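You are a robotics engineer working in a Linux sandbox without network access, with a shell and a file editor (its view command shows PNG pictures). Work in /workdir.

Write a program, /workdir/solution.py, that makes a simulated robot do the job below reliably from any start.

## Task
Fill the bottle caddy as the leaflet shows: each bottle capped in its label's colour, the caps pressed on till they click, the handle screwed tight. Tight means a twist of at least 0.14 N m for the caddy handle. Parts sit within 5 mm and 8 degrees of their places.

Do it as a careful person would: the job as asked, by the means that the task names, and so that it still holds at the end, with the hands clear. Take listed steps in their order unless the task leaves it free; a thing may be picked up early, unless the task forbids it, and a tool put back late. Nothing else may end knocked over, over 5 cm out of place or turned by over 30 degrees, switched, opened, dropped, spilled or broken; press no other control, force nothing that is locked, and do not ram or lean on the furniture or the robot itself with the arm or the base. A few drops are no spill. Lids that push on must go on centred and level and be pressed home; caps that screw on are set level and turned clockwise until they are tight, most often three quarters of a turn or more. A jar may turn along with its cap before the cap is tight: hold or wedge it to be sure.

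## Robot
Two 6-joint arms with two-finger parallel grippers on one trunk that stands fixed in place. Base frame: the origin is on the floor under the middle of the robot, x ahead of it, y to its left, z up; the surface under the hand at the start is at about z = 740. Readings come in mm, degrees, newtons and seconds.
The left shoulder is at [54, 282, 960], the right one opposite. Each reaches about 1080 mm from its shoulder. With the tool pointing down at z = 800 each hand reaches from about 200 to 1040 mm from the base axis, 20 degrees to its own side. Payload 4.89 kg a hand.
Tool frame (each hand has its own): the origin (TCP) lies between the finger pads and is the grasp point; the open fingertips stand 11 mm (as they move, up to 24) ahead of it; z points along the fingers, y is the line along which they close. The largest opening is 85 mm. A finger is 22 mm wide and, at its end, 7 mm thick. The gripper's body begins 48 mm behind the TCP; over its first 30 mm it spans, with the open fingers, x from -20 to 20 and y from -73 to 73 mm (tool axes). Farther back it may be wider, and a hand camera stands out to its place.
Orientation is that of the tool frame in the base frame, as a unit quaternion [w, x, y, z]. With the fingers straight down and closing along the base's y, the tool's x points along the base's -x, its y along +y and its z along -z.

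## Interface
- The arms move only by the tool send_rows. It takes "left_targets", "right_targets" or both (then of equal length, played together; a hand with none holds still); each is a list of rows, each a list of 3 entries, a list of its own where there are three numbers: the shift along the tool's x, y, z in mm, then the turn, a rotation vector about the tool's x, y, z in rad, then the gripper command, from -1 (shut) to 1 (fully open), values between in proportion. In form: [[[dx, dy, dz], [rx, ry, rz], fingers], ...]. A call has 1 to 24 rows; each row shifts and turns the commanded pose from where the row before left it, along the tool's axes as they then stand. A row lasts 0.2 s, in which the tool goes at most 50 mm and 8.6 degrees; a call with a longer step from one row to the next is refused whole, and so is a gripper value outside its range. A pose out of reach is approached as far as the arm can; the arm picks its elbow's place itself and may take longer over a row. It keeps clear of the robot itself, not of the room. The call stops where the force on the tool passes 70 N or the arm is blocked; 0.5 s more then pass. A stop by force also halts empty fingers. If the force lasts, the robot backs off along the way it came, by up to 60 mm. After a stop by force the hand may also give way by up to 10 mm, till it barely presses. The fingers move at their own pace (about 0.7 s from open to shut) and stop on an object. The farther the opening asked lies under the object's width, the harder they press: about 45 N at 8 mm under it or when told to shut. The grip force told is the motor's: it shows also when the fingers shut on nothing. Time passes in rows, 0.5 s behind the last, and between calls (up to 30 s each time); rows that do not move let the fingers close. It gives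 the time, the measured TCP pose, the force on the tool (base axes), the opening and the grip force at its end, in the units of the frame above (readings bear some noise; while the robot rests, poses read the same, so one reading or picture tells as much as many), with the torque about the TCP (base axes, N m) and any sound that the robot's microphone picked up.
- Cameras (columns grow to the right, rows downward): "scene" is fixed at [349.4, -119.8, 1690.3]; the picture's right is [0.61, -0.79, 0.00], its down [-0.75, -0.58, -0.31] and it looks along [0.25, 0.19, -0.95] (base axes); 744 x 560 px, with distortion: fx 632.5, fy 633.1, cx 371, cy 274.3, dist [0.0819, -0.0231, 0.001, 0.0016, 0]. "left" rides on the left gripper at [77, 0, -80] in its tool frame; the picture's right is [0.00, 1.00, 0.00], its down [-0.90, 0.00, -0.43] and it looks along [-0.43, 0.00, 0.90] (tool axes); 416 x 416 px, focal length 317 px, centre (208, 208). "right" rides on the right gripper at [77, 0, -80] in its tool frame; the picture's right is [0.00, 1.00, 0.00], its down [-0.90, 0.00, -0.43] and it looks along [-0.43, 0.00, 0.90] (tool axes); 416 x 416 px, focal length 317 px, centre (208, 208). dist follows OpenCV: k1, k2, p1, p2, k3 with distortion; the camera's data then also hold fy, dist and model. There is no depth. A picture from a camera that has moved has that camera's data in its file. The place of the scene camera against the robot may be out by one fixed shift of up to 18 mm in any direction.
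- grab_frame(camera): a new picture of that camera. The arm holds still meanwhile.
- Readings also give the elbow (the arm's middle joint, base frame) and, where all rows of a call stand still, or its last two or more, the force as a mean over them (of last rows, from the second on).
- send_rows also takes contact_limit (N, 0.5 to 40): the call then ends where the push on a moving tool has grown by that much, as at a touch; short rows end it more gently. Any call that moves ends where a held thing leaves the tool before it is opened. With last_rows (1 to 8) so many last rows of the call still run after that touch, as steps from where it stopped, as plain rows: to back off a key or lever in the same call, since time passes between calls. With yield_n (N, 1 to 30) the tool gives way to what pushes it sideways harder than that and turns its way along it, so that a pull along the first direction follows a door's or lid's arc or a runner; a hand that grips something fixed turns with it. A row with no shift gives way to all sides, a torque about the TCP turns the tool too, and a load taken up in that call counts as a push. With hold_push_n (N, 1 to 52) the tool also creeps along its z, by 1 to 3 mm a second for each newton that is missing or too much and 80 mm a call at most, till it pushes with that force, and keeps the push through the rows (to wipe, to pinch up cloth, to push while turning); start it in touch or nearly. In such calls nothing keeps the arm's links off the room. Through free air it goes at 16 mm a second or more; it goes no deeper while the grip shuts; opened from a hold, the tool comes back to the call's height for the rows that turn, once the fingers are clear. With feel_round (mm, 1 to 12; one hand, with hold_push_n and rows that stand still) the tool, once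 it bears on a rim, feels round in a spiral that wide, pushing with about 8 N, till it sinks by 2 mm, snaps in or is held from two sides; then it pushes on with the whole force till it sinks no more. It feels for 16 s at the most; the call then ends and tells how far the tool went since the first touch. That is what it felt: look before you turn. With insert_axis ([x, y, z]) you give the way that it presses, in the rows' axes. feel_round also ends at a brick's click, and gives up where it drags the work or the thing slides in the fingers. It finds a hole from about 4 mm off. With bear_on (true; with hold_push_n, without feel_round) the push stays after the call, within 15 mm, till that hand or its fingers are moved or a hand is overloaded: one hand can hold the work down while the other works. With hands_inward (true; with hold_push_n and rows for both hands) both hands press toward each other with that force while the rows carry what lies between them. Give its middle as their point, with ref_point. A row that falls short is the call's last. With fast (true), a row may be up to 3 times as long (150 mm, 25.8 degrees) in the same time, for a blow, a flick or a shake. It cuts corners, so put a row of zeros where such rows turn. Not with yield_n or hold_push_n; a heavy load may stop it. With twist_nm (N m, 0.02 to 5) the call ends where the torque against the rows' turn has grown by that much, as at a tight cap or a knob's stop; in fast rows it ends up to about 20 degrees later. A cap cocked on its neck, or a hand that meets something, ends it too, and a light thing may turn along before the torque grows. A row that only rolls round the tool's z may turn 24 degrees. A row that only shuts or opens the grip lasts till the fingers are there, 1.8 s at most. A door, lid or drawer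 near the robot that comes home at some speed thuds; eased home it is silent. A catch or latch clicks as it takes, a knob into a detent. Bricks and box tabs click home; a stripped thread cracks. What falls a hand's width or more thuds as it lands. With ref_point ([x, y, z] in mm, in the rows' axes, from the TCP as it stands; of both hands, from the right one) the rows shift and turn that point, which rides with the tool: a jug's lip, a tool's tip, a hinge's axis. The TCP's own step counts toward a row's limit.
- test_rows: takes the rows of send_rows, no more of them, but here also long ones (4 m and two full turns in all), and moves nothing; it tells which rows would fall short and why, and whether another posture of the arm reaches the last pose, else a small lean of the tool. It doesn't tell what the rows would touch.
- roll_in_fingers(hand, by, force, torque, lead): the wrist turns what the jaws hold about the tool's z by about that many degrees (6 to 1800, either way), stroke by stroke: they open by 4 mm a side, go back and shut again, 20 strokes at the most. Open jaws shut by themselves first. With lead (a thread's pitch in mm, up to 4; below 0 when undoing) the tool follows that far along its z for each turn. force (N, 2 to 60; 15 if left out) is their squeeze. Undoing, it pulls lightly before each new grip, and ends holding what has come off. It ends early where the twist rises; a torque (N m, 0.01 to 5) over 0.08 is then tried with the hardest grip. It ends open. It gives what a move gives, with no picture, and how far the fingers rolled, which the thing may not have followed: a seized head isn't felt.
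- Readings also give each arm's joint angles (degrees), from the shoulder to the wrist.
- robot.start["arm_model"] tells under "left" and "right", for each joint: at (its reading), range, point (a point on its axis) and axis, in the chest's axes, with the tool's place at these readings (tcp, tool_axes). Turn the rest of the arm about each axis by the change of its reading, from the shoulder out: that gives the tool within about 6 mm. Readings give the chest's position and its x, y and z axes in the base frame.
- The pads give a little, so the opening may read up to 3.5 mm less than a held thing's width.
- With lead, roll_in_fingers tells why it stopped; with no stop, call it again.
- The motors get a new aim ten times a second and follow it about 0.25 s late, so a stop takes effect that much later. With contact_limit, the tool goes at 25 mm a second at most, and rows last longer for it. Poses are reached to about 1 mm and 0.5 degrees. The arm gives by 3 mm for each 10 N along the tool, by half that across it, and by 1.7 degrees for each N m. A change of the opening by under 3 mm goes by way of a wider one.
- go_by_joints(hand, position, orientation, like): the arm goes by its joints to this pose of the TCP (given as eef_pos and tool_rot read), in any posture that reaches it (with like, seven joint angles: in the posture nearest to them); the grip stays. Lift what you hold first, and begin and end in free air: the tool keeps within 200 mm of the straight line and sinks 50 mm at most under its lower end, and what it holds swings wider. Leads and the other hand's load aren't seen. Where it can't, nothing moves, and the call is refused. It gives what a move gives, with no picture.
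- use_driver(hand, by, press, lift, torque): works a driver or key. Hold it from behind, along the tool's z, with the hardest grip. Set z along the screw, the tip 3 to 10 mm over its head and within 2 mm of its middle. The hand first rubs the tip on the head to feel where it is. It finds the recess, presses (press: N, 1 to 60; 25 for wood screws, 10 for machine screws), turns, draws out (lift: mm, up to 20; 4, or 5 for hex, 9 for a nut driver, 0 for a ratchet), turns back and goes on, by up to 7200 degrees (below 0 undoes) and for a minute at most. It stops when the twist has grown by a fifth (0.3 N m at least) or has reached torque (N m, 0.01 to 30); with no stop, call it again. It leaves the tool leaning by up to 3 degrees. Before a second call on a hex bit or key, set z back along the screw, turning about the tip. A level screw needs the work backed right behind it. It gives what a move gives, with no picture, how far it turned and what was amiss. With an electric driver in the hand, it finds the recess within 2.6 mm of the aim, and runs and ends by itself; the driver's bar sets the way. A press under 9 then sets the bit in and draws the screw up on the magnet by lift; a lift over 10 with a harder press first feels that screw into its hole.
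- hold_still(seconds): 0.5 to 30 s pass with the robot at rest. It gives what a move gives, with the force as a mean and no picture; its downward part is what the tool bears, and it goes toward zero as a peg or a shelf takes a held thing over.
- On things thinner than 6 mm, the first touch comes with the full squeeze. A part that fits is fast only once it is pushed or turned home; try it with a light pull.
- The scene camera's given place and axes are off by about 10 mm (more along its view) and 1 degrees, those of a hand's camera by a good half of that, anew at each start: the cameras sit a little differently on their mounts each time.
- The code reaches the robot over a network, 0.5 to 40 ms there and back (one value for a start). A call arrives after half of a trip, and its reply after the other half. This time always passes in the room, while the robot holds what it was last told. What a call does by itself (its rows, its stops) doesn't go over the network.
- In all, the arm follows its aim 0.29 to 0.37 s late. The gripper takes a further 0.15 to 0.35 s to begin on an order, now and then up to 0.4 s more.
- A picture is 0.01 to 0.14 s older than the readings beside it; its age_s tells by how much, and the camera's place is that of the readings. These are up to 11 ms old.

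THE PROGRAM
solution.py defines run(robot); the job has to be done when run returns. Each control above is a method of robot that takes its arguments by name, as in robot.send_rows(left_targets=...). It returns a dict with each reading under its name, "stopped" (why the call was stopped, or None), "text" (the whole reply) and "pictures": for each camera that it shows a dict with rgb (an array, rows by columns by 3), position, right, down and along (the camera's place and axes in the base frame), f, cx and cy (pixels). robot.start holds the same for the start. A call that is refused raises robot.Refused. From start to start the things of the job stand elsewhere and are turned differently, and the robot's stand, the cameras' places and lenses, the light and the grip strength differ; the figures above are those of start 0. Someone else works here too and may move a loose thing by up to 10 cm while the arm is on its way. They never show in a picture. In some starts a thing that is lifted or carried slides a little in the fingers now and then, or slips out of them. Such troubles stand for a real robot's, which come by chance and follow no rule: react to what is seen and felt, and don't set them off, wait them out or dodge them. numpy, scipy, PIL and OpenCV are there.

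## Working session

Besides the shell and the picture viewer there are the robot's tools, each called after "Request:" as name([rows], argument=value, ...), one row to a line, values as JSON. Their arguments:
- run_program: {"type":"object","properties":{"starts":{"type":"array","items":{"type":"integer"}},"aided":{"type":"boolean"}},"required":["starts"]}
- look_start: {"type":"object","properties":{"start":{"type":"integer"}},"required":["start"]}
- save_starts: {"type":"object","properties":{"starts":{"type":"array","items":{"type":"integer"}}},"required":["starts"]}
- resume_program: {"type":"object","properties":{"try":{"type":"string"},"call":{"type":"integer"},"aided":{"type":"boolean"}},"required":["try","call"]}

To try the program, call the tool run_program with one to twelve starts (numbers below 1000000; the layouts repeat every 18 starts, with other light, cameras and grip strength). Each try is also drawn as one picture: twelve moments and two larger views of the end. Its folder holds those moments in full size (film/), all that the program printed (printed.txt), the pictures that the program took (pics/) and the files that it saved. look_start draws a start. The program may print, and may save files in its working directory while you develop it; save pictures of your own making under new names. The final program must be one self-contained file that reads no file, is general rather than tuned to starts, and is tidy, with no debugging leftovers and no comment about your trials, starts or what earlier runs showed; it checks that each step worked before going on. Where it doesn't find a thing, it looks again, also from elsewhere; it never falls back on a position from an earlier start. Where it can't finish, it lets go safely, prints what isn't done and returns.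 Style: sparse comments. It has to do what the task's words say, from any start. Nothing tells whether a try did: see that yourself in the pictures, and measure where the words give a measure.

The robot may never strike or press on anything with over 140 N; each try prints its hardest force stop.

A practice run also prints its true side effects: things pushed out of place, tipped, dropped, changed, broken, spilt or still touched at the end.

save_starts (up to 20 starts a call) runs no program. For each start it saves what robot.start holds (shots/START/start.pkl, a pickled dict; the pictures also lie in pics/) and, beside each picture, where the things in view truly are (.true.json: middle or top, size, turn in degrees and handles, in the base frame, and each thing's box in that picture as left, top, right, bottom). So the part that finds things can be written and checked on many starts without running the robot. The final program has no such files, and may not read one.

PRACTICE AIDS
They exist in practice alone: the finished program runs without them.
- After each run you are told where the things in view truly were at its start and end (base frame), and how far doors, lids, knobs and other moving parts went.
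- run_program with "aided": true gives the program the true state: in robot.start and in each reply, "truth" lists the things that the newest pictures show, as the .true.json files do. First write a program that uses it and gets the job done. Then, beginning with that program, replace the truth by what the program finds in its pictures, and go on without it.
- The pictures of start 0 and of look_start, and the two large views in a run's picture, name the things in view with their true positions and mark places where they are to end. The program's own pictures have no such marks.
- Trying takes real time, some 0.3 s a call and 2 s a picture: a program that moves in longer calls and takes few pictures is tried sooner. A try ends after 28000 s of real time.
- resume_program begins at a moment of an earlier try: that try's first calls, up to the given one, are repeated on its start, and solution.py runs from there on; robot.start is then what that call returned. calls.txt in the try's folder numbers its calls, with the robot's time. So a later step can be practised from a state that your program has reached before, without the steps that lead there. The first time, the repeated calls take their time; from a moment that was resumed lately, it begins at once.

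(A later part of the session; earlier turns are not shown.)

Request:
run_program(starts=[0,1,2,3,4,5,6,7,8], aided=true)

```text
start 0: the program ran to its end; ended at 49 s after 48 calls; force stops 0; side effects: none; picture: runs/011_start0/film.png
truly, at the start (base frame, mm): bottle caddy middle [680.0, -6.0, 775.0], turned -93.0 degrees; small vinegar bottle middle [634.0, 174.0, 801.0], turned 166.0 degrees; small vinegar bottle middle [700.0, -313.0, 801.0], turned 92.0 degrees; small soy sauce bottle middle [605.0, -210.0, 801.0], turned 110.0 degrees; small soy sauce bottle middle [589.0, 278.0, 801.0], turned -104.0 degrees; small fish sauce bottle middle [669.0, 259.0, 801.0], turned 99.0 degrees; small fish sauce bottle middle [391.0, -52.0, 801.0], turned 166.0 degrees; small cooking oil bottle middle [408.0, 55.0, 801.0], turned 58.0 degrees; small cooking oil bottle middle [702.0, -204.0, 801.0], turned -124.0 degrees; bottle cap middle [496.0, 283.0, 749.0], turned -119.0 degrees; bottle cap middle [529.0, -105.0, 749.0], turned 157.0 degrees; bottle cap middle [516.0, 128.0, 749.0], turned 172.0 degrees; bottle cap middle [537.0, 11.0, 749.0], turned 9.0 degrees; bottle cap middle [495.0, -163.0, 749.0], turned -73.0 degrees; bottle cap middle [558.0, 211.0, 749.0], turned 161.0 degrees; bottle cap middle [508.0, -55.0, 749.0], turned -95.0 degrees
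truly, at the end (base frame, mm): bottle caddy middle [680.0, -6.0, 775.0], turned -93.0 degrees; small vinegar bottle middle [634.0, 174.0, 801.0], turned 166.0 degrees; small vinegar bottle middle [700.0, -313.0, 801.0], turned 92.0 degrees; small soy sauce bottle middle [605.0, -210.0, 801.0], turned 110.0 degrees; small soy sauce bottle middle [589.0, 278.0, 801.0], turned -104.0 degrees; small fish sauce bottle middle [669.0, 259.0, 801.0], turned 99.0 degrees; small fish sauce bottle middle [391.0, -52.0, 801.0], turned 166.0 degrees; small cooking oil bottle middle [408.0, 55.0, 801.0], turned 58.0 degrees; small cooking oil bottle middle [702.0, -204.0, 801.0], turned -124.0 degrees; bottle cap middle [496.0, 283.0, 749.0], turned -119.0 degrees; bottle cap middle [529.0, -105.0, 749.0], turned 157.0 degrees; bottle cap middle [516.0, 128.0, 749.0], turned 172.0 degrees; bottle cap middle [537.0, 11.0, 749.0], turned 9.0 degrees; bottle cap middle [495.0, -163.0, 749.0], turned -73.0 degrees; bottle cap middle [558.0, 211.0, 749.0], turned 161.0 degrees; bottle cap middle [508.0, -55.0, 749.0], turned -95.0 degrees

start 1: the program ran to its end; ended at 52 s after 48 calls; force stops 0; side effects: none; picture: runs/011_start1/film.png
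truly, at the start (base frame, mm): bottle caddy middle [746.0, -24.0, 775.0], turned -90.0 degrees; small vinegar bottle middle [746.0, 192.0, 801.0], turned 150.0 degrees; small vinegar bottle middle [563.0, -339.0, 801.0], turned -64.0 degrees; small soy sauce bottle middle [857.0, -225.0, 801.0], turned -115.0 degrees; small soy sauce bottle middle [646.0, 231.0, 801.0], turned 52.0 degrees; small fish sauce bottle middle [472.0, 151.0, 801.0], turned -58.0 degrees; small fish sauce bottle middle [720.0, -236.0, 801.0], turned 150.0 degrees; small cooking oil bottle middle [517.0, -15.0, 801.0], turned 139.0 degrees; small cooking oil bottle middle [578.0, -157.0, 801.0], turned 96.0 degrees; bottle cap middle [584.0, -42.0, 749.0], turned 154.0 degrees; bottle cap middle [812.0, 285.0, 749.0], turned 89.0 degrees; bottle cap middle [876.0, 46.0, 749.0], turned 34.0 degrees; bottle cap middle [632.0, -27.0, 749.0], turned -93.0 degrees; bottle cap middle [749.0, -303.0, 749.0], turned -84.0 degrees; bottle cap middle [814.0, 165.0, 749.0], turned 48.0 degrees; bottle cap middle [566.0, 65.0, 749.0], turned 76.0 degrees
truly, at the end (base frame, mm): bottle caddy middle [746.0, -24.0, 775.0], turned -90.0 degrees; small vinegar bottle middle [746.0, 192.0, 801.0], turned 150.0 degrees; small vinegar bottle middle [563.0, -339.0, 801.0], turned -64.0 degrees; small soy sauce bottle middle [857.0, -225.0, 801.0], turned -115.0 degrees; small soy sauce bottle middle [646.0, 231.0, 801.0], turned 52.0 degrees; small fish sauce bottle middle [472.0, 151.0, 801.0], turned -58.0 degrees; small fish sauce bottle middle [720.0, -236.0, 801.0], turned 150.0 degrees; small cooking oil bottle middle [517.0, -15.0, 801.0], turned 139.0 degrees; small cooking oil bottle middle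 [578.0, -157.0, 801.0], turned 96.0 degrees; bottle cap middle [584.0, -42.0, 749.0], turned 154.0 degrees; bottle cap middle [812.0, 285.0, 749.0], turned 89.0 degrees; bottle cap middle [876.0, 46.0, 749.0], turned 34.0 degrees; bottle cap middle [632.0, -27.0, 749.0], turned -93.0 degrees; bottle cap middle [749.0, -303.0, 749.0], turned -84.0 degrees; bottle cap middle [814.0, 165.0, 749.0], turned 48.0 degrees; bottle cap middle [566.0, 65.0, 749.0], turned 76.0 degrees

start 2: the program ran to its end; ended at 50 s after 48 calls; force stops 0; side effects: none; picture: runs/011_start2/film.png
truly, at the start (base frame, mm): bottle caddy middle [613.0, 131.0, 775.0], turned -89.0 degrees; small vinegar bottle middle [486.0, 34.0, 801.0], turned 136.0 degrees; small vinegar bottle middle [808.0, -133.0, 801.0], turned 71.0 degrees; small soy sauce bottle middle [667.0, -89.0, 801.0], turned 83.0 degrees; small soy sauce bottle middle [469.0, 313.0, 801.0], turned -89.0 degrees; small fish sauce bottle middle [499.0, 412.0, 801.0], turned 64.0 degrees; small fish sauce bottle middle [351.0, -100.0, 801.0], turned 48.0 degrees; small cooking oil bottle middle [695.0, 365.0, 801.0], turned 90.0 degrees; small cooking oil bottle middle [463.0, -47.0, 801.0], turned -16.0 degrees; bottle cap middle [483.0, 209.0, 749.0], turned -60.0 degrees; bottle cap middle [602.0, 316.0, 749.0], turned 129.0 degrees; bottle cap middle [728.0, 94.0, 749.0], turned 32.0 degrees; bottle cap middle [609.0, -74.0, 749.0], turned -169.0 degrees; bottle cap middle [384.0, -22.0, 749.0], turned -25.0 degrees; bottle cap middle [766.0, 422.0, 749.0], turned 170.0 degrees; bottle cap middle [387.0, 106.0, 749.0], turned -108.0 degrees
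truly, at the end (base frame, mm): bottle caddy middle [613.0, 131.0, 775.0], turned -89.0 degrees; small vinegar bottle middle [486.0, 34.0, 801.0], turned 136.0 degrees; small vinegar bottle middle [808.0, -133.0, 801.0], turned 71.0 degrees; small soy sauce bottle middle [667.0, -89.0, 801.0], turned 83.0 degrees; small soy sauce bottle middle [469.0, 313.0, 801.0], turned -89.0 degrees; small fish sauce bottle middle [499.0, 412.0, 801.0], turned 64.0 degrees; small fish sauce bottle middle [351.0, -100.0, 801.0], turned 48.0 degrees; small cooking oil bottle middle [695.0, 365.0, 801.0], turned 90.0 degrees; small cooking oil bottle middle [463.0, -47.0, 801.0], turned -16.0 degrees; bottle cap middle [483.0, 209.0, 749.0], turned -60.0 degrees; bottle cap middle [602.0, 316.0, 749.0], turned 129.0 degrees; bottle cap middle [728.0, 94.0, 749.0], turned 32.0 degrees; bottle cap middle [609.0, -74.0, 749.0], turned -169.0 degrees; bottle cap middle [384.0, -22.0, 749.0], turned -25.0 degrees; bottle cap middle [766.0, 422.0, 749.0], turned 170.0 degrees; bottle cap middle [387.0, 106.0, 749.0], turned -108.0 degrees

start 3: the program ran to its end; ended at 55 s after 48 calls; force stops 0; side effects: none; picture: runs/011_start3/film.png
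truly, at the start (base frame, mm): bottle caddy middle [622.0, 74.0, 775.0], turned -91.0 degrees; small vinegar bottle middle [568.0, 395.0, 801.0], turned 83.0 degrees; small vinegar bottle middle [781.0, -242.0, 801.0], turned -86.0 degrees; small soy sauce bottle middle [698.0, -110.0, 801.0], turned -27.0 degrees; small soy sauce bottle middle [645.0, 345.0, 801.0], turned 118.0 degrees; small fish sauce bottle middle [650.0, 265.0, 801.0], turned 28.0 degrees; small fish sauce bottle middle [354.0, -55.0, 801.0], turned 61.0 degrees; small cooking oil bottle middle [576.0, 298.0, 801.0], turned 79.0 degrees; small cooking oil bottle middle [451.0, -59.0, 801.0], turned -65.0 degrees; bottle cap middle [398.0, -189.0, 749.0], turned -137.0 degrees; bottle cap middle [470.0, 316.0, 749.0], turned -143.0 degrees; bottle cap middle [315.0, 74.0, 749.0], turned -4.0 degrees; bottle cap middle [402.0, 220.0, 749.0], turned 163.0 degrees; bottle cap middle [686.0, -197.0, 749.0], turned 169.0 degrees; bottle cap middle [496.0, 141.0, 749.0], turned 155.0 degrees; bottle cap middle [391.0, 150.0, 749.0], turned -163.0 degrees
truly, at the end (base frame, mm): bottle caddy middle [622.0, 74.0, 775.0], turned -91.0 degrees; small vinegar bottle middle [568.0, 395.0, 801.0], turned 83.0 degrees; small vinegar bottle middle [781.0, -242.0, 801.0], turned -86.0 degrees; small soy sauce bottle middle [698.0, -110.0, 801.0], turned -27.0 degrees; small soy sauce bottle middle [645.0, 345.0, 801.0], turned 118.0 degrees; small fish sauce bottle middle [650.0, 265.0, 801.0], turned 28.0 degrees; small fish sauce bottle middle [354.0, -55.0, 801.0], turned 61.0 degrees; small cooking oil bottle middle [576.0, 298.0, 801.0], turned 79.0 degrees; small cooking oil bottle middle [451.0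, -59.0, 801.0], turned -65.0 degrees; bottle cap middle [398.0, -189.0, 749.0], turned -137.0 degrees; bottle cap middle [470.0, 316.0, 749.0], turned -143.0 degrees; bottle cap middle [315.0, 74.0, 749.0], turned -4.0 degrees; bottle cap middle [402.0, 220.0, 749.0], turned 163.0 degrees; bottle cap middle [686.0, -197.0, 749.0], turned 169.0 degrees; bottle cap middle [496.0, 141.0, 749.0], turned 155.0 degrees; bottle cap middle [391.0, 150.0, 749.0], turned -163.0 degrees

start 4: the program ran to its end; ended at 51 s after 48 calls; force stops 0; side effects: none; picture: runs/011_start4/film.png
truly, at the start (base frame, mm): bottle caddy middle [737.0, 10.0, 775.0], turned -87.0 degrees; small vinegar bottle middle [591.0, 104.0, 801.0], turned -38.0 degrees; small vinegar bottle middle [381.0, -134.0, 801.0], turned 44.0 degrees; small soy sauce bottle middle [756.0, -204.0, 801.0], turned -17.0 degrees; small soy sauce bottle middle [785.0, 255.0, 801.0], turned 135.0 degrees; small fish sauce bottle middle [637.0, 187.0, 801.0], turned 94.0 degrees; small fish sauce bottle middle [672.0, -199.0, 801.0], turned 20.0 degrees; small cooking oil bottle middle [480.0, 172.0, 801.0], turned 174.0 degrees; small cooking oil bottle middle [858.0, -288.0, 801.0], turned -39.0 degrees; bottle cap middle [535.0, -93.0, 749.0], turned 44.0 degrees; bottle cap middle [417.0, 131.0, 749.0], turned 141.0 degrees; bottle cap middle [854.0, 338.0, 749.0], turned -90.0 degrees; bottle cap middle [591.0, -29.0, 749.0], turned -66.0 degrees; bottle cap middle [494.0, 104.0, 749.0], turned 72.0 degrees; bottle cap middle [540.0, 29.0, 749.0], turned -49.0 degrees; bottle cap middle [501.0, 319.0, 749.0], turned 75.0 degrees
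truly, at the end (base frame, mm): bottle caddy middle [737.0, 10.0, 775.0], turned -87.0 degrees; small vinegar bottle middle [591.0, 104.0, 801.0], turned -38.0 degrees; small vinegar bottle middle [381.0, -134.0, 801.0], turned 44.0 degrees; small soy sauce bottle middle [756.0, -204.0, 801.0], turned -17.0 degrees; small soy sauce bottle middle [785.0, 255.0, 801.0], turned 135.0 degrees; small fish sauce bottle middle [637.0, 187.0, 801.0], turned 94.0 degrees; small fish sauce bottle middle [672.0, -199.0, 801.0], turned 20.0 degrees; small cooking oil bottle middle [480.0, 172.0, 801.0], turned 174.0 degrees; small cooking oil bottle middle [858.0, -288.0, 801.0], turned -39.0 degrees; bottle cap middle [535.0, -93.0, 749.0], turned 44.0 degrees; bottle cap middle [417.0, 131.0, 749.0], turned 141.0 degrees; bottle cap middle [854.0, 338.0, 749.0], turned -90.0 degrees; bottle cap middle [591.0, -29.0, 749.0], turned -66.0 degrees; bottle cap middle [494.0, 104.0, 749.0], turned 72.0 degrees; bottle cap middle [540.0, 29.0, 749.0], turned -49.0 degrees; bottle cap middle [501.0, 319.0, 749.0], turned 75.0 degrees

start 5: the program ran to its end; ended at 52 s after 48 calls; force stops 0; side effects: none; picture: runs/011_start5/film.png
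truly, at the start (base frame, mm): bottle caddy middle [706.0, -73.0, 775.0], turned -79.0 degrees; small vinegar bottle middle [800.0, 228.0, 801.0], turned 136.0 degrees; small vinegar bottle middle [677.0, -344.0, 801.0], turned 0.0 degrees; small soy sauce bottle middle [550.0, -243.0, 801.0], turned 133.0 degrees; small soy sauce bottle middle [524.0, 36.0, 801.0], turned -97.0 degrees; small fish sauce bottle middle [570.0, 200.0, 801.0], turned 3.0 degrees; small fish sauce bottle middle [734.0, -273.0, 801.0], turned 35.0 degrees; small cooking oil bottle middle [704.0, 184.0, 801.0], turned 85.0 degrees; small cooking oil bottle middle [780.0, -353.0, 801.0], turned -15.0 degrees; bottle cap middle [567.0, 136.0, 749.0], turned -14.0 degrees; bottle cap middle [801.0, 141.0, 749.0], turned -126.0 degrees; bottle cap middle [503.0, 197.0, 749.0], turned -147.0 degrees; bottle cap middle [545.0, -109.0, 749.0], turned -150.0 degrees; bottle cap middle [883.0, -357.0, 749.0], turned 159.0 degrees; bottle cap middle [628.0, 147.0, 749.0], turned 35.0 degrees; bottle cap middle [497.0, -304.0, 749.0], turned 10.0 degrees
truly, at the end (base frame, mm): bottle caddy middle [706.0, -73.0, 775.0], turned -79.0 degrees; small vinegar bottle middle [800.0, 228.0, 801.0], turned 136.0 degrees; small vinegar bottle middle [677.0, -344.0, 801.0], turned 0.0 degrees; small soy sauce bottle middle [550.0, -243.0, 801.0], turned 133.0 degrees; small soy sauce bottle middle [524.0, 36.0, 801.0], turned -97.0 degrees; small fish sauce bottle middle [570.0, 200.0, 801.0], turned 3.0 degrees; small fish sauce bottle middle [734.0, -273.0, 801.0], turned 35.0 degrees; small cooking oil bottle middle [704.0, 184.0, 801.0], turned 85.0 degrees; small cooking oil bottle middle [780.0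, -353.0, 801.0], turned -15.0 degrees; bottle cap middle [567.0, 136.0, 749.0], turned -14.0 degrees; bottle cap middle [801.0, 141.0, 749.0], turned -126.0 degrees; bottle cap middle [503.0, 197.0, 749.0], turned -147.0 degrees; bottle cap middle [545.0, -109.0, 749.0], turned -150.0 degrees; bottle cap middle [883.0, -357.0, 749.0], turned 159.0 degrees; bottle cap middle [628.0, 147.0, 749.0], turned 35.0 degrees; bottle cap middle [497.0, -304.0, 749.0], turned 10.0 degrees

start 6: the program ran to its end; ended at 51 s after 48 calls; force stops 0; side effects: none; picture: runs/011_start6/film.png
truly, at the start (base frame, mm): bottle caddy middle [741.0, 86.0, 775.0], turned -98.0 degrees; small vinegar bottle middle [881.0, 383.0, 801.0], turned 52.0 degrees; small vinegar bottle middle [676.0, -202.0, 801.0], turned 151.0 degrees; small soy sauce bottle middle [806.0, -103.0, 801.0], turned 45.0 degrees; small soy sauce bottle middle [574.0, 109.0, 801.0], turned 1.0 degrees; small fish sauce bottle middle [701.0, 350.0, 801.0], turned 155.0 degrees; small fish sauce bottle middle [712.0, -118.0, 801.0], turned 16.0 degrees; small cooking oil bottle middle [495.0, 362.0, 801.0], turned -163.0 degrees; small cooking oil bottle middle [860.0, -200.0, 801.0], turned -48.0 degrees; bottle cap middle [604.0, 205.0, 749.0], turned 174.0 degrees; bottle cap middle [428.0, 127.0, 749.0], turned -2.0 degrees; bottle cap middle [471.0, 262.0, 749.0], turned 79.0 degrees; bottle cap middle [570.0, -79.0, 749.0], turned 163.0 degrees; bottle cap middle [531.0, -27.0, 749.0], turned 162.0 degrees; bottle cap middle [538.0, 230.0, 749.0], turned 149.0 degrees; bottle cap middle [562.0, 38.0, 749.0], turned 124.0 degrees
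truly, at the end (base frame, mm): bottle caddy middle [741.0, 86.0, 775.0], turned -98.0 degrees; small vinegar bottle middle [881.0, 383.0, 801.0], turned 52.0 degrees; small vinegar bottle middle [676.0, -202.0, 801.0], turned 151.0 degrees; small soy sauce bottle middle [806.0, -103.0, 801.0], turned 45.0 degrees; small soy sauce bottle middle [574.0, 109.0, 801.0], turned 1.0 degrees; small fish sauce bottle middle [701.0, 350.0, 801.0], turned 155.0 degrees; small fish sauce bottle middle [712.0, -118.0, 801.0], turned 16.0 degrees; small cooking oil bottle middle [495.0, 362.0, 801.0], turned -163.0 degrees; small cooking oil bottle middle [860.0, -200.0, 801.0], turned -48.0 degrees; bottle cap middle [604.0, 205.0, 749.0], turned 174.0 degrees; bottle cap middle [428.0, 127.0, 749.0], turned -2.0 degrees; bottle cap middle [471.0, 262.0, 749.0], turned 79.0 degrees; bottle cap middle [570.0, -79.0, 749.0], turned 163.0 degrees; bottle cap middle [531.0, -27.0, 749.0], turned 162.0 degrees; bottle cap middle [538.0, 230.0, 749.0], turned 149.0 degrees; bottle cap middle [562.0, 38.0, 749.0], turned 124.0 degrees

start 7: the program ran to its end; ended at 50 s after 48 calls; force stops 0; side effects: none; picture: runs/011_start7/film.png
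truly, at the start (base frame, mm): bottle caddy middle [609.0, -34.0, 775.0], turned -90.0 degrees; small vinegar bottle middle [344.0, 95.0, 801.0], turned 99.0 degrees; small vinegar bottle middle [692.0, -249.0, 801.0], turned -3.0 degrees; small soy sauce bottle middle [817.0, -312.0, 801.0], turned -121.0 degrees; small soy sauce bottle middle [569.0, 219.0, 801.0], turned -141.0 degrees; small fish sauce bottle middle [661.0, 163.0, 801.0], turned -77.0 degrees; small fish sauce bottle middle [471.0, -80.0, 801.0], turned 86.0 degrees; small cooking oil bottle middle [425.0, 281.0, 801.0], turned 170.0 degrees; small cooking oil bottle middle [528.0, -216.0, 801.0], turned -9.0 degrees; bottle cap middle [461.0, 101.0, 749.0], turned 96.0 degrees; bottle cap middle [705.0, 257.0, 749.0], turned -43.0 degrees; bottle cap middle [378.0, -13.0, 749.0], turned 127.0 degrees; bottle cap middle [438.0, -12.0, 749.0], turned 30.0 degrees; bottle cap middle [633.0, -217.0, 749.0], turned -96.0 degrees; bottle cap middle [508.0, 136.0, 749.0], turned -94.0 degrees; bottle cap middle [725.0, -29.0, 749.0], turned 101.0 degrees
truly, at the end (base frame, mm): bottle caddy middle [609.0, -34.0, 775.0], turned -90.0 degrees; small vinegar bottle middle [344.0, 95.0, 801.0], turned 99.0 degrees; small vinegar bottle middle [692.0, -249.0, 801.0], turned -3.0 degrees; small soy sauce bottle middle [817.0, -312.0, 801.0], turned -121.0 degrees; small soy sauce bottle middle [569.0, 219.0, 801.0], turned -141.0 degrees; small fish sauce bottle middle [661.0, 163.0, 801.0], turned -77.0 degrees; small fish sauce bottle middle [471.0, -80.0, 801.0], turned 86.0 degrees; small cooking oil bottle middle [425.0, 281.0, 801.0], turned 170.0 degrees; small cooking oil bottle middle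 [528.0, -216.0, 801.0], turned -9.0 degrees; bottle cap middle [461.0, 101.0, 749.0], turned 96.0 degrees; bottle cap middle [705.0, 257.0, 749.0], turned -43.0 degrees; bottle cap middle [378.0, -13.0, 749.0], turned 127.0 degrees; bottle cap middle [438.0, -12.0, 749.0], turned 30.0 degrees; bottle cap middle [633.0, -217.0, 749.0], turned -96.0 degrees; bottle cap middle [508.0, 136.0, 749.0], turned -94.0 degrees; bottle cap middle [725.0, -29.0, 749.0], turned 101.0 degrees

start 8: the program ran to its end; ended at 52 s after 48 calls; force stops 0; side effects: none; picture: runs/011_start8/film.png
truly, at the start (base frame, mm): bottle caddy middle [726.0, 17.0, 775.0], turned -88.0 degrees; small vinegar bottle middle [518.0, -2.0, 801.0], turned -12.0 degrees; small vinegar bottle middle [742.0, -254.0, 801.0], turned -49.0 degrees; small soy sauce bottle middle [647.0, -164.0, 801.0], turned -94.0 degrees; small soy sauce bottle middle [452.0, 77.0, 801.0], turned 91.0 degrees; small fish sauce bottle middle [597.0, 309.0, 801.0], turned -2.0 degrees; small fish sauce bottle middle [814.0, -164.0, 801.0], turned -102.0 degrees; small cooking oil bottle middle [739.0, 280.0, 801.0], turned 120.0 degrees; small cooking oil bottle middle [815.0, -242.0, 801.0], turned 3.0 degrees; bottle cap middle [579.0, 7.0, 749.0], turned -68.0 degrees; bottle cap middle [804.0, 190.0, 749.0], turned 154.0 degrees; bottle cap middle [550.0, 87.0, 749.0], turned 114.0 degrees; bottle cap middle [578.0, -65.0, 749.0], turned 134.0 degrees; bottle cap middle [935.0, -289.0, 749.0], turned 43.0 degrees; bottle cap middle [532.0, 146.0, 749.0], turned 136.0 degrees; bottle cap middle [689.0, 211.0, 749.0], turned -29.0 degrees
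truly, at the end (base frame, mm): bottle caddy middle [726.0, 17.0, 775.0], turned -88.0 degrees; small vinegar bottle middle [518.0, -2.0, 801.0], turned -12.0 degrees; small vinegar bottle middle [742.0, -254.0, 801.0], turned -49.0 degrees; small soy sauce bottle middle [647.0, -164.0, 801.0], turned -94.0 degrees; small soy sauce bottle middle [452.0, 77.0, 801.0], turned 91.0 degrees; small fish sauce bottle middle [597.0, 309.0, 801.0], turned -2.0 degrees; small fish sauce bottle middle [814.0, -164.0, 801.0], turned -102.0 degrees; small cooking oil bottle middle [739.0, 280.0, 801.0], turned 120.0 degrees; small cooking oil bottle middle [815.0, -242.0, 801.0], turned 3.0 degrees; bottle cap middle [579.0, 7.0, 749.0], turned -68.0 degrees; bottle cap middle [804.0, 190.0, 749.0], turned 154.0 degrees; bottle cap middle [550.0, 87.0, 749.0], turned 114.0 degrees; bottle cap middle [578.0, -65.0, 749.0], turned 134.0 degrees; bottle cap middle [935.0, -289.0, 749.0], turned 43.0 degrees; bottle cap middle [532.0, 146.0, 749.0], turned 136.0 degrees; bottle cap middle [689.0, 211.0, 749.0], turned -29.0 degrees
```

Request:
run_program(starts=[9,10,11,12,13,14,15,16,17], aided=true)

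```text
start 9: the program ran to its end; ended at 50 s after 48 calls; force stops 0; side effects: none; picture: runs/012_start9/film.png
truly, at the start (base frame, mm): bottle caddy middle [619.0, 109.0, 775.0], turned -91.0 degrees; small vinegar bottle middle [466.0, 130.0, 801.0], turned 127.0 degrees; small vinegar bottle middle [383.0, -132.0, 801.0], turned 152.0 degrees; small soy sauce bottle middle [687.0, -159.0, 801.0], turned -16.0 degrees; small soy sauce bottle middle [520.0, 366.0, 801.0], turned 150.0 degrees; small fish sauce bottle middle [359.0, 340.0, 801.0], turned 76.0 degrees; small fish sauce bottle middle [448.0, -8.0, 801.0], turned 103.0 degrees; small cooking oil bottle middle [793.0, 368.0, 801.0], turned -73.0 degrees; small cooking oil bottle middle [641.0, -89.0, 801.0], turned 177.0 degrees; bottle cap middle [671.0, 295.0, 749.0], turned -13.0 degrees; bottle cap middle [594.0, 326.0, 749.0], turned 30.0 degrees; bottle cap middle [462.0, 212.0, 749.0], turned -23.0 degrees; bottle cap middle [858.0, -200.0, 749.0], turned 45.0 degrees; bottle cap middle [379.0, -199.0, 749.0], turned -48.0 degrees; bottle cap middle [467.0, 49.0, 749.0], turned -88.0 degrees; bottle cap middle [341.0, 119.0, 749.0], turned 22.0 degrees
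truly, at the end (base frame, mm): bottle caddy middle [619.0, 109.0, 775.0], turned -91.0 degrees; small vinegar bottle middle [466.0, 130.0, 801.0], turned 127.0 degrees; small vinegar bottle middle [383.0, -132.0, 801.0], turned 152.0 degrees; small soy sauce bottle middle [687.0, -159.0, 801.0], turned -16.0 degrees; small soy sauce bottle middle [520.0, 366.0, 801.0], turned 150.0 degrees; small fish sauce bottle middle [359.0, 340.0, 801.0], turned 76.0 degrees; small fish sauce bottle middle [448.0, -8.0, 801.0], turned 103.0 degrees; small cooking oil bottle middle [793.0, 368.0, 801.0], turned -73.0 degrees; small cooking oil bottle middle [641.0, -89.0, 801.0], turned 177.0 degrees; bottle cap middle [671.0, 295.0, 749.0], turned -13.0 degrees; bottle cap middle [594.0, 326.0, 749.0], turned 30.0 degrees; bottle cap middle [462.0, 212.0, 749.0], turned -23.0 degrees; bottle cap middle [858.0, -200.0, 749.0], turned 45.0 degrees; bottle cap middle [379.0, -199.0, 749.0], turned -48.0 degrees; bottle cap middle [467.0, 49.0, 749.0], turned -88.0 degrees; bottle cap middle [341.0, 119.0, 749.0], turned 22.0 degrees

start 10: the program ran to its end; ended at 49 s after 48 calls; force stops 0; side effects: none; picture: runs/012_start10/film.png
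truly, at the start (base frame, mm): bottle caddy middle [624.0, 70.0, 775.0], turned -93.0 degrees; small vinegar bottle middle [493.0, 228.0, 801.0], turned 137.0 degrees; small vinegar bottle middle [593.0, -192.0, 801.0], turned -137.0 degrees; small soy sauce bottle middle [681.0, -129.0, 801.0], turned -12.0 degrees; small soy sauce bottle middle [641.0, 296.0, 801.0], turned 88.0 degrees; small fish sauce bottle middle [514.0, 360.0, 801.0], turned -106.0 degrees; small fish sauce bottle middle [491.0, -18.0, 801.0], turned 41.0 degrees; small cooking oil bottle middle [707.0, 292.0, 801.0], turned -165.0 degrees; small cooking oil bottle middle [754.0, -229.0, 801.0], turned -129.0 degrees; bottle cap middle [469.0, 90.0, 749.0], turned 155.0 degrees; bottle cap middle [698.0, 373.0, 749.0], turned 41.0 degrees; bottle cap middle [368.0, 21.0, 749.0], turned 78.0 degrees; bottle cap middle [529.0, -109.0, 749.0], turned 107.0 degrees; bottle cap middle [388.0, 95.0, 749.0], turned -102.0 degrees; bottle cap middle [342.0, 238.0, 749.0], turned -13.0 degrees; bottle cap middle [475.0, 157.0, 749.0], turned 165.0 degrees
truly, at the end (base frame, mm): bottle caddy middle [624.0, 70.0, 775.0], turned -93.0 degrees; small vinegar bottle middle [493.0, 228.0, 801.0], turned 137.0 degrees; small vinegar bottle middle [593.0, -192.0, 801.0], turned -137.0 degrees; small soy sauce bottle middle [681.0, -129.0, 801.0], turned -12.0 degrees; small soy sauce bottle middle [641.0, 296.0, 801.0], turned 88.0 degrees; small fish sauce bottle middle [514.0, 360.0, 801.0], turned -106.0 degrees; small fish sauce bottle middle [491.0, -18.0, 801.0], turned 41.0 degrees; small cooking oil bottle middle [707.0, 292.0, 801.0], turned -165.0 degrees; small cooking oil bottle middle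 [754.0, -229.0, 801.0], turned -129.0 degrees; bottle cap middle [469.0, 90.0, 749.0], turned 155.0 degrees; bottle cap middle [368.0, 21.0, 749.0], turned 78.0 degrees; bottle cap middle [529.0, -109.0, 749.0], turned 107.0 degrees; bottle cap middle [388.0, 95.0, 749.0], turned -102.0 degrees; bottle cap middle [342.0, 238.0, 749.0], turned -13.0 degrees; bottle cap middle [475.0, 157.0, 749.0], turned 165.0 degrees; bottle cap middle [418.0, 273.0, 749.0], turned -150.0 degrees

start 11: the program ran to its end; ended at 50 s after 48 calls; force stops 0; side effects: none; picture: runs/012_start11/film.png
truly, at the start (base frame, mm): bottle caddy middle [639.0, -21.0, 775.0], turned -96.0 degrees; small vinegar bottle middle [512.0, 286.0, 801.0], turned -18.0 degrees; small vinegar bottle middle [466.0, -172.0, 801.0], turned -40.0 degrees; small soy sauce bottle middle [630.0, -220.0, 801.0], turned -169.0 degrees; small soy sauce bottle middle [349.0, 63.0, 801.0], turned 165.0 degrees; small fish sauce bottle middle [346.0, 267.0, 801.0], turned -46.0 degrees; small fish sauce bottle middle [394.0, -172.0, 801.0], turned -15.0 degrees; small cooking oil bottle middle [497.0, 121.0, 801.0], turned 90.0 degrees; small cooking oil bottle middle [739.0, -314.0, 801.0], turned -105.0 degrees; bottle cap middle [415.0, 126.0, 749.0], turned 70.0 degrees; bottle cap middle [736.0, 167.0, 749.0], turned 153.0 degrees; bottle cap middle [639.0, 171.0, 749.0], turned -148.0 degrees; bottle cap middle [295.0, -197.0, 749.0], turned -101.0 degrees; bottle cap middle [350.0, -52.0, 749.0], turned 70.0 degrees; bottle cap middle [681.0, 257.0, 749.0], turned -132.0 degrees; bottle cap middle [416.0, -53.0, 749.0], turned 29.0 degrees
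truly, at the end (base frame, mm): bottle caddy middle [639.0, -21.0, 775.0], turned -96.0 degrees; small vinegar bottle middle [512.0, 286.0, 801.0], turned -18.0 degrees; small vinegar bottle middle [466.0, -172.0, 801.0], turned -40.0 degrees; small soy sauce bottle middle [630.0, -220.0, 801.0], turned -169.0 degrees; small soy sauce bottle middle [349.0, 63.0, 801.0], turned 165.0 degrees; small fish sauce bottle middle [346.0, 267.0, 801.0], turned -46.0 degrees; small fish sauce bottle middle [394.0, -172.0, 801.0], turned -15.0 degrees; small cooking oil bottle middle [497.0, 121.0, 801.0], turned 90.0 degrees; small cooking oil bottle middle [739.0, -314.0, 801.0], turned -105.0 degrees; bottle cap middle [415.0, 126.0, 749.0], turned 70.0 degrees; bottle cap middle [736.0, 167.0, 749.0], turned 153.0 degrees; bottle cap middle [639.0, 171.0, 749.0], turned -148.0 degrees; bottle cap middle [295.0, -197.0, 749.0], turned -101.0 degrees; bottle cap middle [350.0, -52.0, 749.0], turned 70.0 degrees; bottle cap middle [681.0, 257.0, 749.0], turned -132.0 degrees; bottle cap middle [416.0, -53.0, 749.0], turned 29.0 degrees

start 12: the program ran to its end; ended at 51 s after 48 calls; force stops 0; side effects: none; picture: runs/012_start12/film.png
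truly, at the start (base frame, mm): bottle caddy middle [710.0, 120.0, 775.0], turned -90.0 degrees; small vinegar bottle middle [611.0, 354.0, 801.0], turned 99.0 degrees; small vinegar bottle middle [770.0, -59.0, 801.0], turned 4.0 degrees; small soy sauce bottle middle [698.0, -88.0, 801.0], turned 68.0 degrees; small soy sauce bottle middle [803.0, 332.0, 801.0], turned 129.0 degrees; small fish sauce bottle middle [879.0, 408.0, 801.0], turned 46.0 degrees; small fish sauce bottle middle [428.0, -79.0, 801.0], turned -159.0 degrees; small cooking oil bottle middle [445.0, 307.0, 801.0], turned 21.0 degrees; small cooking oil bottle middle [833.0, -157.0, 801.0], turned -95.0 degrees; bottle cap middle [833.0, 102.0, 749.0], turned -50.0 degrees; bottle cap middle [506.0, 426.0, 749.0], turned 130.0 degrees; bottle cap middle [523.0, -60.0, 749.0], turned -152.0 degrees; bottle cap middle [542.0, 237.0, 749.0], turned -148.0 degrees; bottle cap middle [536.0, -136.0, 749.0], turned 176.0 degrees; bottle cap middle [548.0, 150.0, 749.0], turned -4.0 degrees; bottle cap middle [568.0, 5.0, 749.0], turned -71.0 degrees
truly, at the end (base frame, mm): bottle caddy middle [710.0, 120.0, 775.0], turned -90.0 degrees; small vinegar bottle middle [611.0, 354.0, 801.0], turned 99.0 degrees; small vinegar bottle middle [770.0, -59.0, 801.0], turned 4.0 degrees; small soy sauce bottle middle [698.0, -88.0, 801.0], turned 68.0 degrees; small soy sauce bottle middle [803.0, 332.0, 801.0], turned 129.0 degrees; small fish sauce bottle middle [879.0, 408.0, 801.0], turned 46.0 degrees; small fish sauce bottle middle [428.0, -79.0, 801.0], turned -159.0 degrees; small cooking oil bottle middle [445.0, 307.0, 801.0], turned 21.0 degrees; small cooking oil bottle middle [833.0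, -157.0, 801.0], turned -95.0 degrees; bottle cap middle [833.0, 102.0, 749.0], turned -50.0 degrees; bottle cap middle [506.0, 426.0, 749.0], turned 130.0 degrees; bottle cap middle [523.0, -60.0, 749.0], turned -152.0 degrees; bottle cap middle [542.0, 237.0, 749.0], turned -148.0 degrees; bottle cap middle [536.0, -136.0, 749.0], turned 176.0 degrees; bottle cap middle [548.0, 150.0, 749.0], turned -4.0 degrees; bottle cap middle [568.0, 5.0, 749.0], turned -71.0 degrees

start 13: the program ran to its end; ended at 53 s after 48 calls; force stops 0; side effects: none; picture: runs/012_start13/film.png
truly, at the start (base frame, mm): bottle caddy middle [713.0, -21.0, 775.0], turned -88.0 degrees; small vinegar bottle middle [805.0, 155.0, 801.0], turned 2.0 degrees; small vinegar bottle middle [629.0, -210.0, 801.0], turned 94.0 degrees; small soy sauce bottle middle [698.0, -286.0, 801.0], turned -166.0 degrees; small soy sauce bottle middle [709.0, 183.0, 801.0], turned -40.0 degrees; small fish sauce bottle middle [513.0, 18.0, 801.0], turned 13.0 degrees; small fish sauce bottle middle [444.0, -224.0, 801.0], turned 138.0 degrees; small cooking oil bottle middle [842.0, 244.0, 801.0], turned -91.0 degrees; small cooking oil bottle middle [818.0, -290.0, 801.0], turned -139.0 degrees; bottle cap middle [412.0, -64.0, 749.0], turned -49.0 degrees; bottle cap middle [531.0, 112.0, 749.0], turned -13.0 degrees; bottle cap middle [607.0, 180.0, 749.0], turned 130.0 degrees; bottle cap middle [581.0, -119.0, 749.0], turned 87.0 degrees; bottle cap middle [839.0, -152.0, 749.0], turned 69.0 degrees; bottle cap middle [621.0, 250.0, 749.0], turned 44.0 degrees; bottle cap middle [482.0, -137.0, 749.0], turned -142.0 degrees
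truly, at the end (base frame, mm): bottle caddy middle [713.0, -21.0, 775.0], turned -88.0 degrees; small vinegar bottle middle [805.0, 155.0, 801.0], turned 2.0 degrees; small vinegar bottle middle [629.0, -210.0, 801.0], turned 94.0 degrees; small soy sauce bottle middle [698.0, -286.0, 801.0], turned -166.0 degrees; small soy sauce bottle middle [709.0, 183.0, 801.0], turned -40.0 degrees; small fish sauce bottle middle [513.0, 18.0, 801.0], turned 13.0 degrees; small fish sauce bottle middle [444.0, -224.0, 801.0], turned 138.0 degrees; small cooking oil bottle middle [842.0, 244.0, 801.0], turned -91.0 degrees; small cooking oil bottle middle [818.0, -290.0, 801.0], turned -139.0 degrees; bottle cap middle [412.0, -64.0, 749.0], turned -49.0 degrees; bottle cap middle [531.0, 112.0, 749.0], turned -13.0 degrees; bottle cap middle [607.0, 180.0, 749.0], turned 130.0 degrees; bottle cap middle [581.0, -119.0, 749.0], turned 87.0 degrees; bottle cap middle [839.0, -152.0, 749.0], turned 69.0 degrees; bottle cap middle [621.0, 250.0, 749.0], turned 44.0 degrees; bottle cap middle [482.0, -137.0, 749.0], turned -142.0 degrees

start 14: the program ran to its end; ended at 53 s after 48 calls; force stops 0; side effects: none; picture: runs/012_start14/film.png
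truly, at the start (base frame, mm): bottle caddy middle [780.0, 23.0, 775.0], turned -86.0 degrees; small vinegar bottle middle [488.0, 116.0, 801.0], turned 124.0 degrees; small vinegar bottle middle [545.0, -145.0, 801.0], turned 148.0 degrees; small soy sauce bottle middle [956.0, -290.0, 801.0], turned -137.0 degrees; small soy sauce bottle middle [580.0, 100.0, 801.0], turned -99.0 degrees; small fish sauce bottle middle [632.0, 172.0, 801.0], turned 33.0 degrees; small fish sauce bottle middle [617.0, 24.0, 801.0], turned -14.0 degrees; small cooking oil bottle middle [839.0, 348.0, 801.0], turned 173.0 degrees; small cooking oil bottle middle [853.0, -209.0, 801.0], turned 130.0 degrees; bottle cap middle [594.0, -52.0, 749.0], turned -9.0 degrees; bottle cap middle [478.0, 297.0, 749.0], turned -180.0 degrees; bottle cap middle [656.0, -126.0, 749.0], turned -17.0 degrees; bottle cap middle [523.0, -49.0, 749.0], turned 116.0 degrees; bottle cap middle [707.0, 243.0, 749.0], turned 3.0 degrees; bottle cap middle [828.0, 206.0, 749.0], turned 35.0 degrees; bottle cap middle [601.0, 255.0, 749.0], turned 0.0 degrees
truly, at the end (base frame, mm): bottle caddy middle [780.0, 23.0, 775.0], turned -86.0 degrees; small vinegar bottle middle [488.0, 116.0, 801.0], turned 124.0 degrees; small vinegar bottle middle [545.0, -145.0, 801.0], turned 148.0 degrees; small soy sauce bottle middle [956.0, -290.0, 801.0], turned -137.0 degrees; small soy sauce bottle middle [580.0, 100.0, 801.0], turned -99.0 degrees; small fish sauce bottle middle [632.0, 172.0, 801.0], turned 33.0 degrees; small fish sauce bottle middle [617.0, 24.0, 801.0], turned -14.0 degrees; small cooking oil bottle middle [839.0, 348.0, 801.0], turned 173.0 degrees; small cooking oil bottle middle [853.0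, -209.0, 801.0], turned 130.0 degrees; bottle cap middle [594.0, -52.0, 749.0], turned -9.0 degrees; bottle cap middle [478.0, 297.0, 749.0], turned -180.0 degrees; bottle cap middle [656.0, -126.0, 749.0], turned -17.0 degrees; bottle cap middle [523.0, -49.0, 749.0], turned 116.0 degrees; bottle cap middle [707.0, 243.0, 749.0], turned 3.0 degrees; bottle cap middle [828.0, 206.0, 749.0], turned 35.0 degrees; bottle cap middle [601.0, 255.0, 749.0], turned 0.0 degrees

start 15: the program ran to its end; ended at 50 s after 48 calls; force stops 0; side effects: none; picture: runs/012_start15/film.png
truly, at the start (base frame, mm): bottle caddy middle [646.0, -28.0, 775.0], turned -90.0 degrees; small vinegar bottle middle [731.0, 245.0, 801.0], turned -118.0 degrees; small vinegar bottle middle [738.0, -286.0, 801.0], turned -149.0 degrees; small soy sauce bottle middle [336.0, -117.0, 801.0], turned 43.0 degrees; small soy sauce bottle middle [409.0, 191.0, 801.0], turned 171.0 degrees; small fish sauce bottle middle [477.0, 133.0, 801.0], turned 66.0 degrees; small fish sauce bottle middle [570.0, -222.0, 801.0], turned 46.0 degrees; small cooking oil bottle middle [445.0, -127.0, 801.0], turned 80.0 degrees; small cooking oil bottle middle [409.0, -260.0, 801.0], turned -52.0 degrees; bottle cap middle [566.0, 150.0, 749.0], turned 94.0 degrees; bottle cap middle [515.0, 216.0, 749.0], turned 133.0 degrees; bottle cap middle [317.0, 69.0, 749.0], turned -138.0 degrees; bottle cap middle [649.0, -317.0, 749.0], turned -54.0 degrees; bottle cap middle [500.0, -63.0, 749.0], turned 24.0 degrees; bottle cap middle [404.0, 103.0, 749.0], turned -24.0 degrees; bottle cap middle [463.0, 35.0, 749.0], turned 5.0 degrees
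truly, at the end (base frame, mm): bottle caddy middle [646.0, -28.0, 775.0], turned -90.0 degrees; small vinegar bottle middle [731.0, 245.0, 801.0], turned -118.0 degrees; small vinegar bottle middle [738.0, -286.0, 801.0], turned -149.0 degrees; small soy sauce bottle middle [336.0, -117.0, 801.0], turned 43.0 degrees; small soy sauce bottle middle [409.0, 191.0, 801.0], turned 171.0 degrees; small fish sauce bottle middle [477.0, 133.0, 801.0], turned 66.0 degrees; small fish sauce bottle middle [570.0, -222.0, 801.0], turned 46.0 degrees; small cooking oil bottle middle [445.0, -127.0, 801.0], turned 80.0 degrees; small cooking oil bottle middle [409.0, -260.0, 801.0], turned -52.0 degrees; bottle cap middle [566.0, 150.0, 749.0], turned 94.0 degrees; bottle cap middle [515.0, 216.0, 749.0], turned 133.0 degrees; bottle cap middle [317.0, 69.0, 749.0], turned -138.0 degrees; bottle cap middle [649.0, -317.0, 749.0], turned -54.0 degrees; bottle cap middle [500.0, -63.0, 749.0], turned 24.0 degrees; bottle cap middle [404.0, 103.0, 749.0], turned -24.0 degrees; bottle cap middle [463.0, 35.0, 749.0], turned 5.0 degrees

start 16: the program ran to its end; ended at 50 s after 48 calls; force stops 0; side effects: none; picture: runs/012_start16/film.png
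truly, at the start (base frame, mm): bottle caddy middle [660.0, 20.0, 775.0], turned -90.0 degrees; small vinegar bottle middle [620.0, 215.0, 801.0], turned 155.0 degrees; small vinegar bottle middle [413.0, -124.0, 801.0], turned 154.0 degrees; small soy sauce bottle middle [721.0, -200.0, 801.0], turned -23.0 degrees; small soy sauce bottle middle [499.0, 46.0, 801.0], turned -56.0 degrees; small fish sauce bottle middle [392.0, 40.0, 801.0], turned 21.0 degrees; small fish sauce bottle middle [648.0, -206.0, 801.0], turned 45.0 degrees; small cooking oil bottle middle [627.0, 315.0, 801.0], turned 161.0 degrees; small cooking oil bottle middle [824.0, -255.0, 801.0], turned 173.0 degrees; bottle cap middle [476.0, -138.0, 749.0], turned -143.0 degrees; bottle cap middle [720.0, 307.0, 749.0], turned 32.0 degrees; bottle cap middle [488.0, 285.0, 749.0], turned -158.0 degrees; bottle cap middle [626.0, -276.0, 749.0], turned -119.0 degrees; bottle cap middle [781.0, 96.0, 749.0], turned 87.0 degrees; bottle cap middle [548.0, 263.0, 749.0], turned -72.0 degrees; bottle cap middle [439.0, -39.0, 749.0], turned 20.0 degrees
truly, at the end (base frame, mm): bottle caddy middle [660.0, 20.0, 775.0], turned -90.0 degrees; small vinegar bottle middle [620.0, 215.0, 801.0], turned 155.0 degrees; small vinegar bottle middle [413.0, -124.0, 801.0], turned 154.0 degrees; small soy sauce bottle middle [721.0, -200.0, 801.0], turned -23.0 degrees; small soy sauce bottle middle [499.0, 46.0, 801.0], turned -56.0 degrees; small fish sauce bottle middle [392.0, 40.0, 801.0], turned 21.0 degrees; small fish sauce bottle middle [648.0, -206.0, 801.0], turned 45.0 degrees; small cooking oil bottle middle [627.0, 315.0, 801.0], turned 161.0 degrees; small cooking oil bottle middle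 [824.0, -255.0, 801.0], turned 173.0 degrees; bottle cap middle [476.0, -138.0, 749.0], turned -143.0 degrees; bottle cap middle [720.0, 307.0, 749.0], turned 32.0 degrees; bottle cap middle [488.0, 285.0, 749.0], turned -158.0 degrees; bottle cap middle [626.0, -276.0, 749.0], turned -119.0 degrees; bottle cap middle [781.0, 96.0, 749.0], turned 87.0 degrees; bottle cap middle [548.0, 263.0, 749.0], turned -72.0 degrees; bottle cap middle [439.0, -39.0, 749.0], turned 20.0 degrees

start 17: the program ran to its end; ended at 54 s after 48 calls; force stops 0; side effects: none; picture: runs/012_start17/film.png
truly, at the start (base frame, mm): bottle caddy middle [598.0, -78.0, 775.0], turned -88.0 degrees; small vinegar bottle middle [331.0, 24.0, 801.0], turned -136.0 degrees; small vinegar bottle middle [376.0, -355.0, 801.0], turned 14.0 degrees; small soy sauce bottle middle [686.0, -331.0, 801.0], turned 71.0 degrees; small soy sauce bottle middle [634.0, 225.0, 801.0], turned 137.0 degrees; small fish sauce bottle middle [712.0, 134.0, 801.0], turned 1.0 degrees; small fish sauce bottle middle [671.0, -257.0, 801.0], turned -74.0 degrees; small cooking oil bottle middle [505.0, 130.0, 801.0], turned 170.0 degrees; small cooking oil bottle middle [588.0, -279.0, 801.0], turned 34.0 degrees; bottle cap middle [425.0, -268.0, 749.0], turned -58.0 degrees; bottle cap middle [410.0, -41.0, 749.0], turned -98.0 degrees; bottle cap middle [476.0, 73.0, 749.0], turned -174.0 degrees; bottle cap middle [477.0, -149.0, 749.0], turned 4.0 degrees; bottle cap middle [737.0, -228.0, 749.0], turned 110.0 degrees; bottle cap middle [501.0, 215.0, 749.0], turned 172.0 degrees; bottle cap middle [333.0, -51.0, 749.0], turned -37.0 degrees
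truly, at the end (base frame, mm): bottle caddy middle [598.0, -78.0, 775.0], turned -88.0 degrees; small vinegar bottle middle [331.0, 24.0, 801.0], turned -136.0 degrees; small vinegar bottle middle [376.0, -355.0, 801.0], turned 14.0 degrees; small soy sauce bottle middle [686.0, -331.0, 801.0], turned 71.0 degrees; small soy sauce bottle middle [634.0, 225.0, 801.0], turned 137.0 degrees; small fish sauce bottle middle [712.0, 134.0, 801.0], turned 1.0 degrees; small fish sauce bottle middle [671.0, -257.0, 801.0], turned -74.0 degrees; small cooking oil bottle middle [505.0, 130.0, 801.0], turned 170.0 degrees; small cooking oil bottle middle [588.0, -279.0, 801.0], turned 34.0 degrees; bottle cap middle [425.0, -268.0, 749.0], turned -58.0 degrees; bottle cap middle [410.0, -41.0, 749.0], turned -98.0 degrees; bottle cap middle [476.0, 73.0, 749.0], turned -174.0 degrees; bottle cap middle [477.0, -149.0, 749.0], turned 4.0 degrees; bottle cap middle [737.0, -228.0, 749.0], turned 110.0 degrees; bottle cap middle [501.0, 215.0, 749.0], turned 172.0 degrees; bottle cap middle [333.0, -51.0, 749.0], turned -37.0 degrees
```

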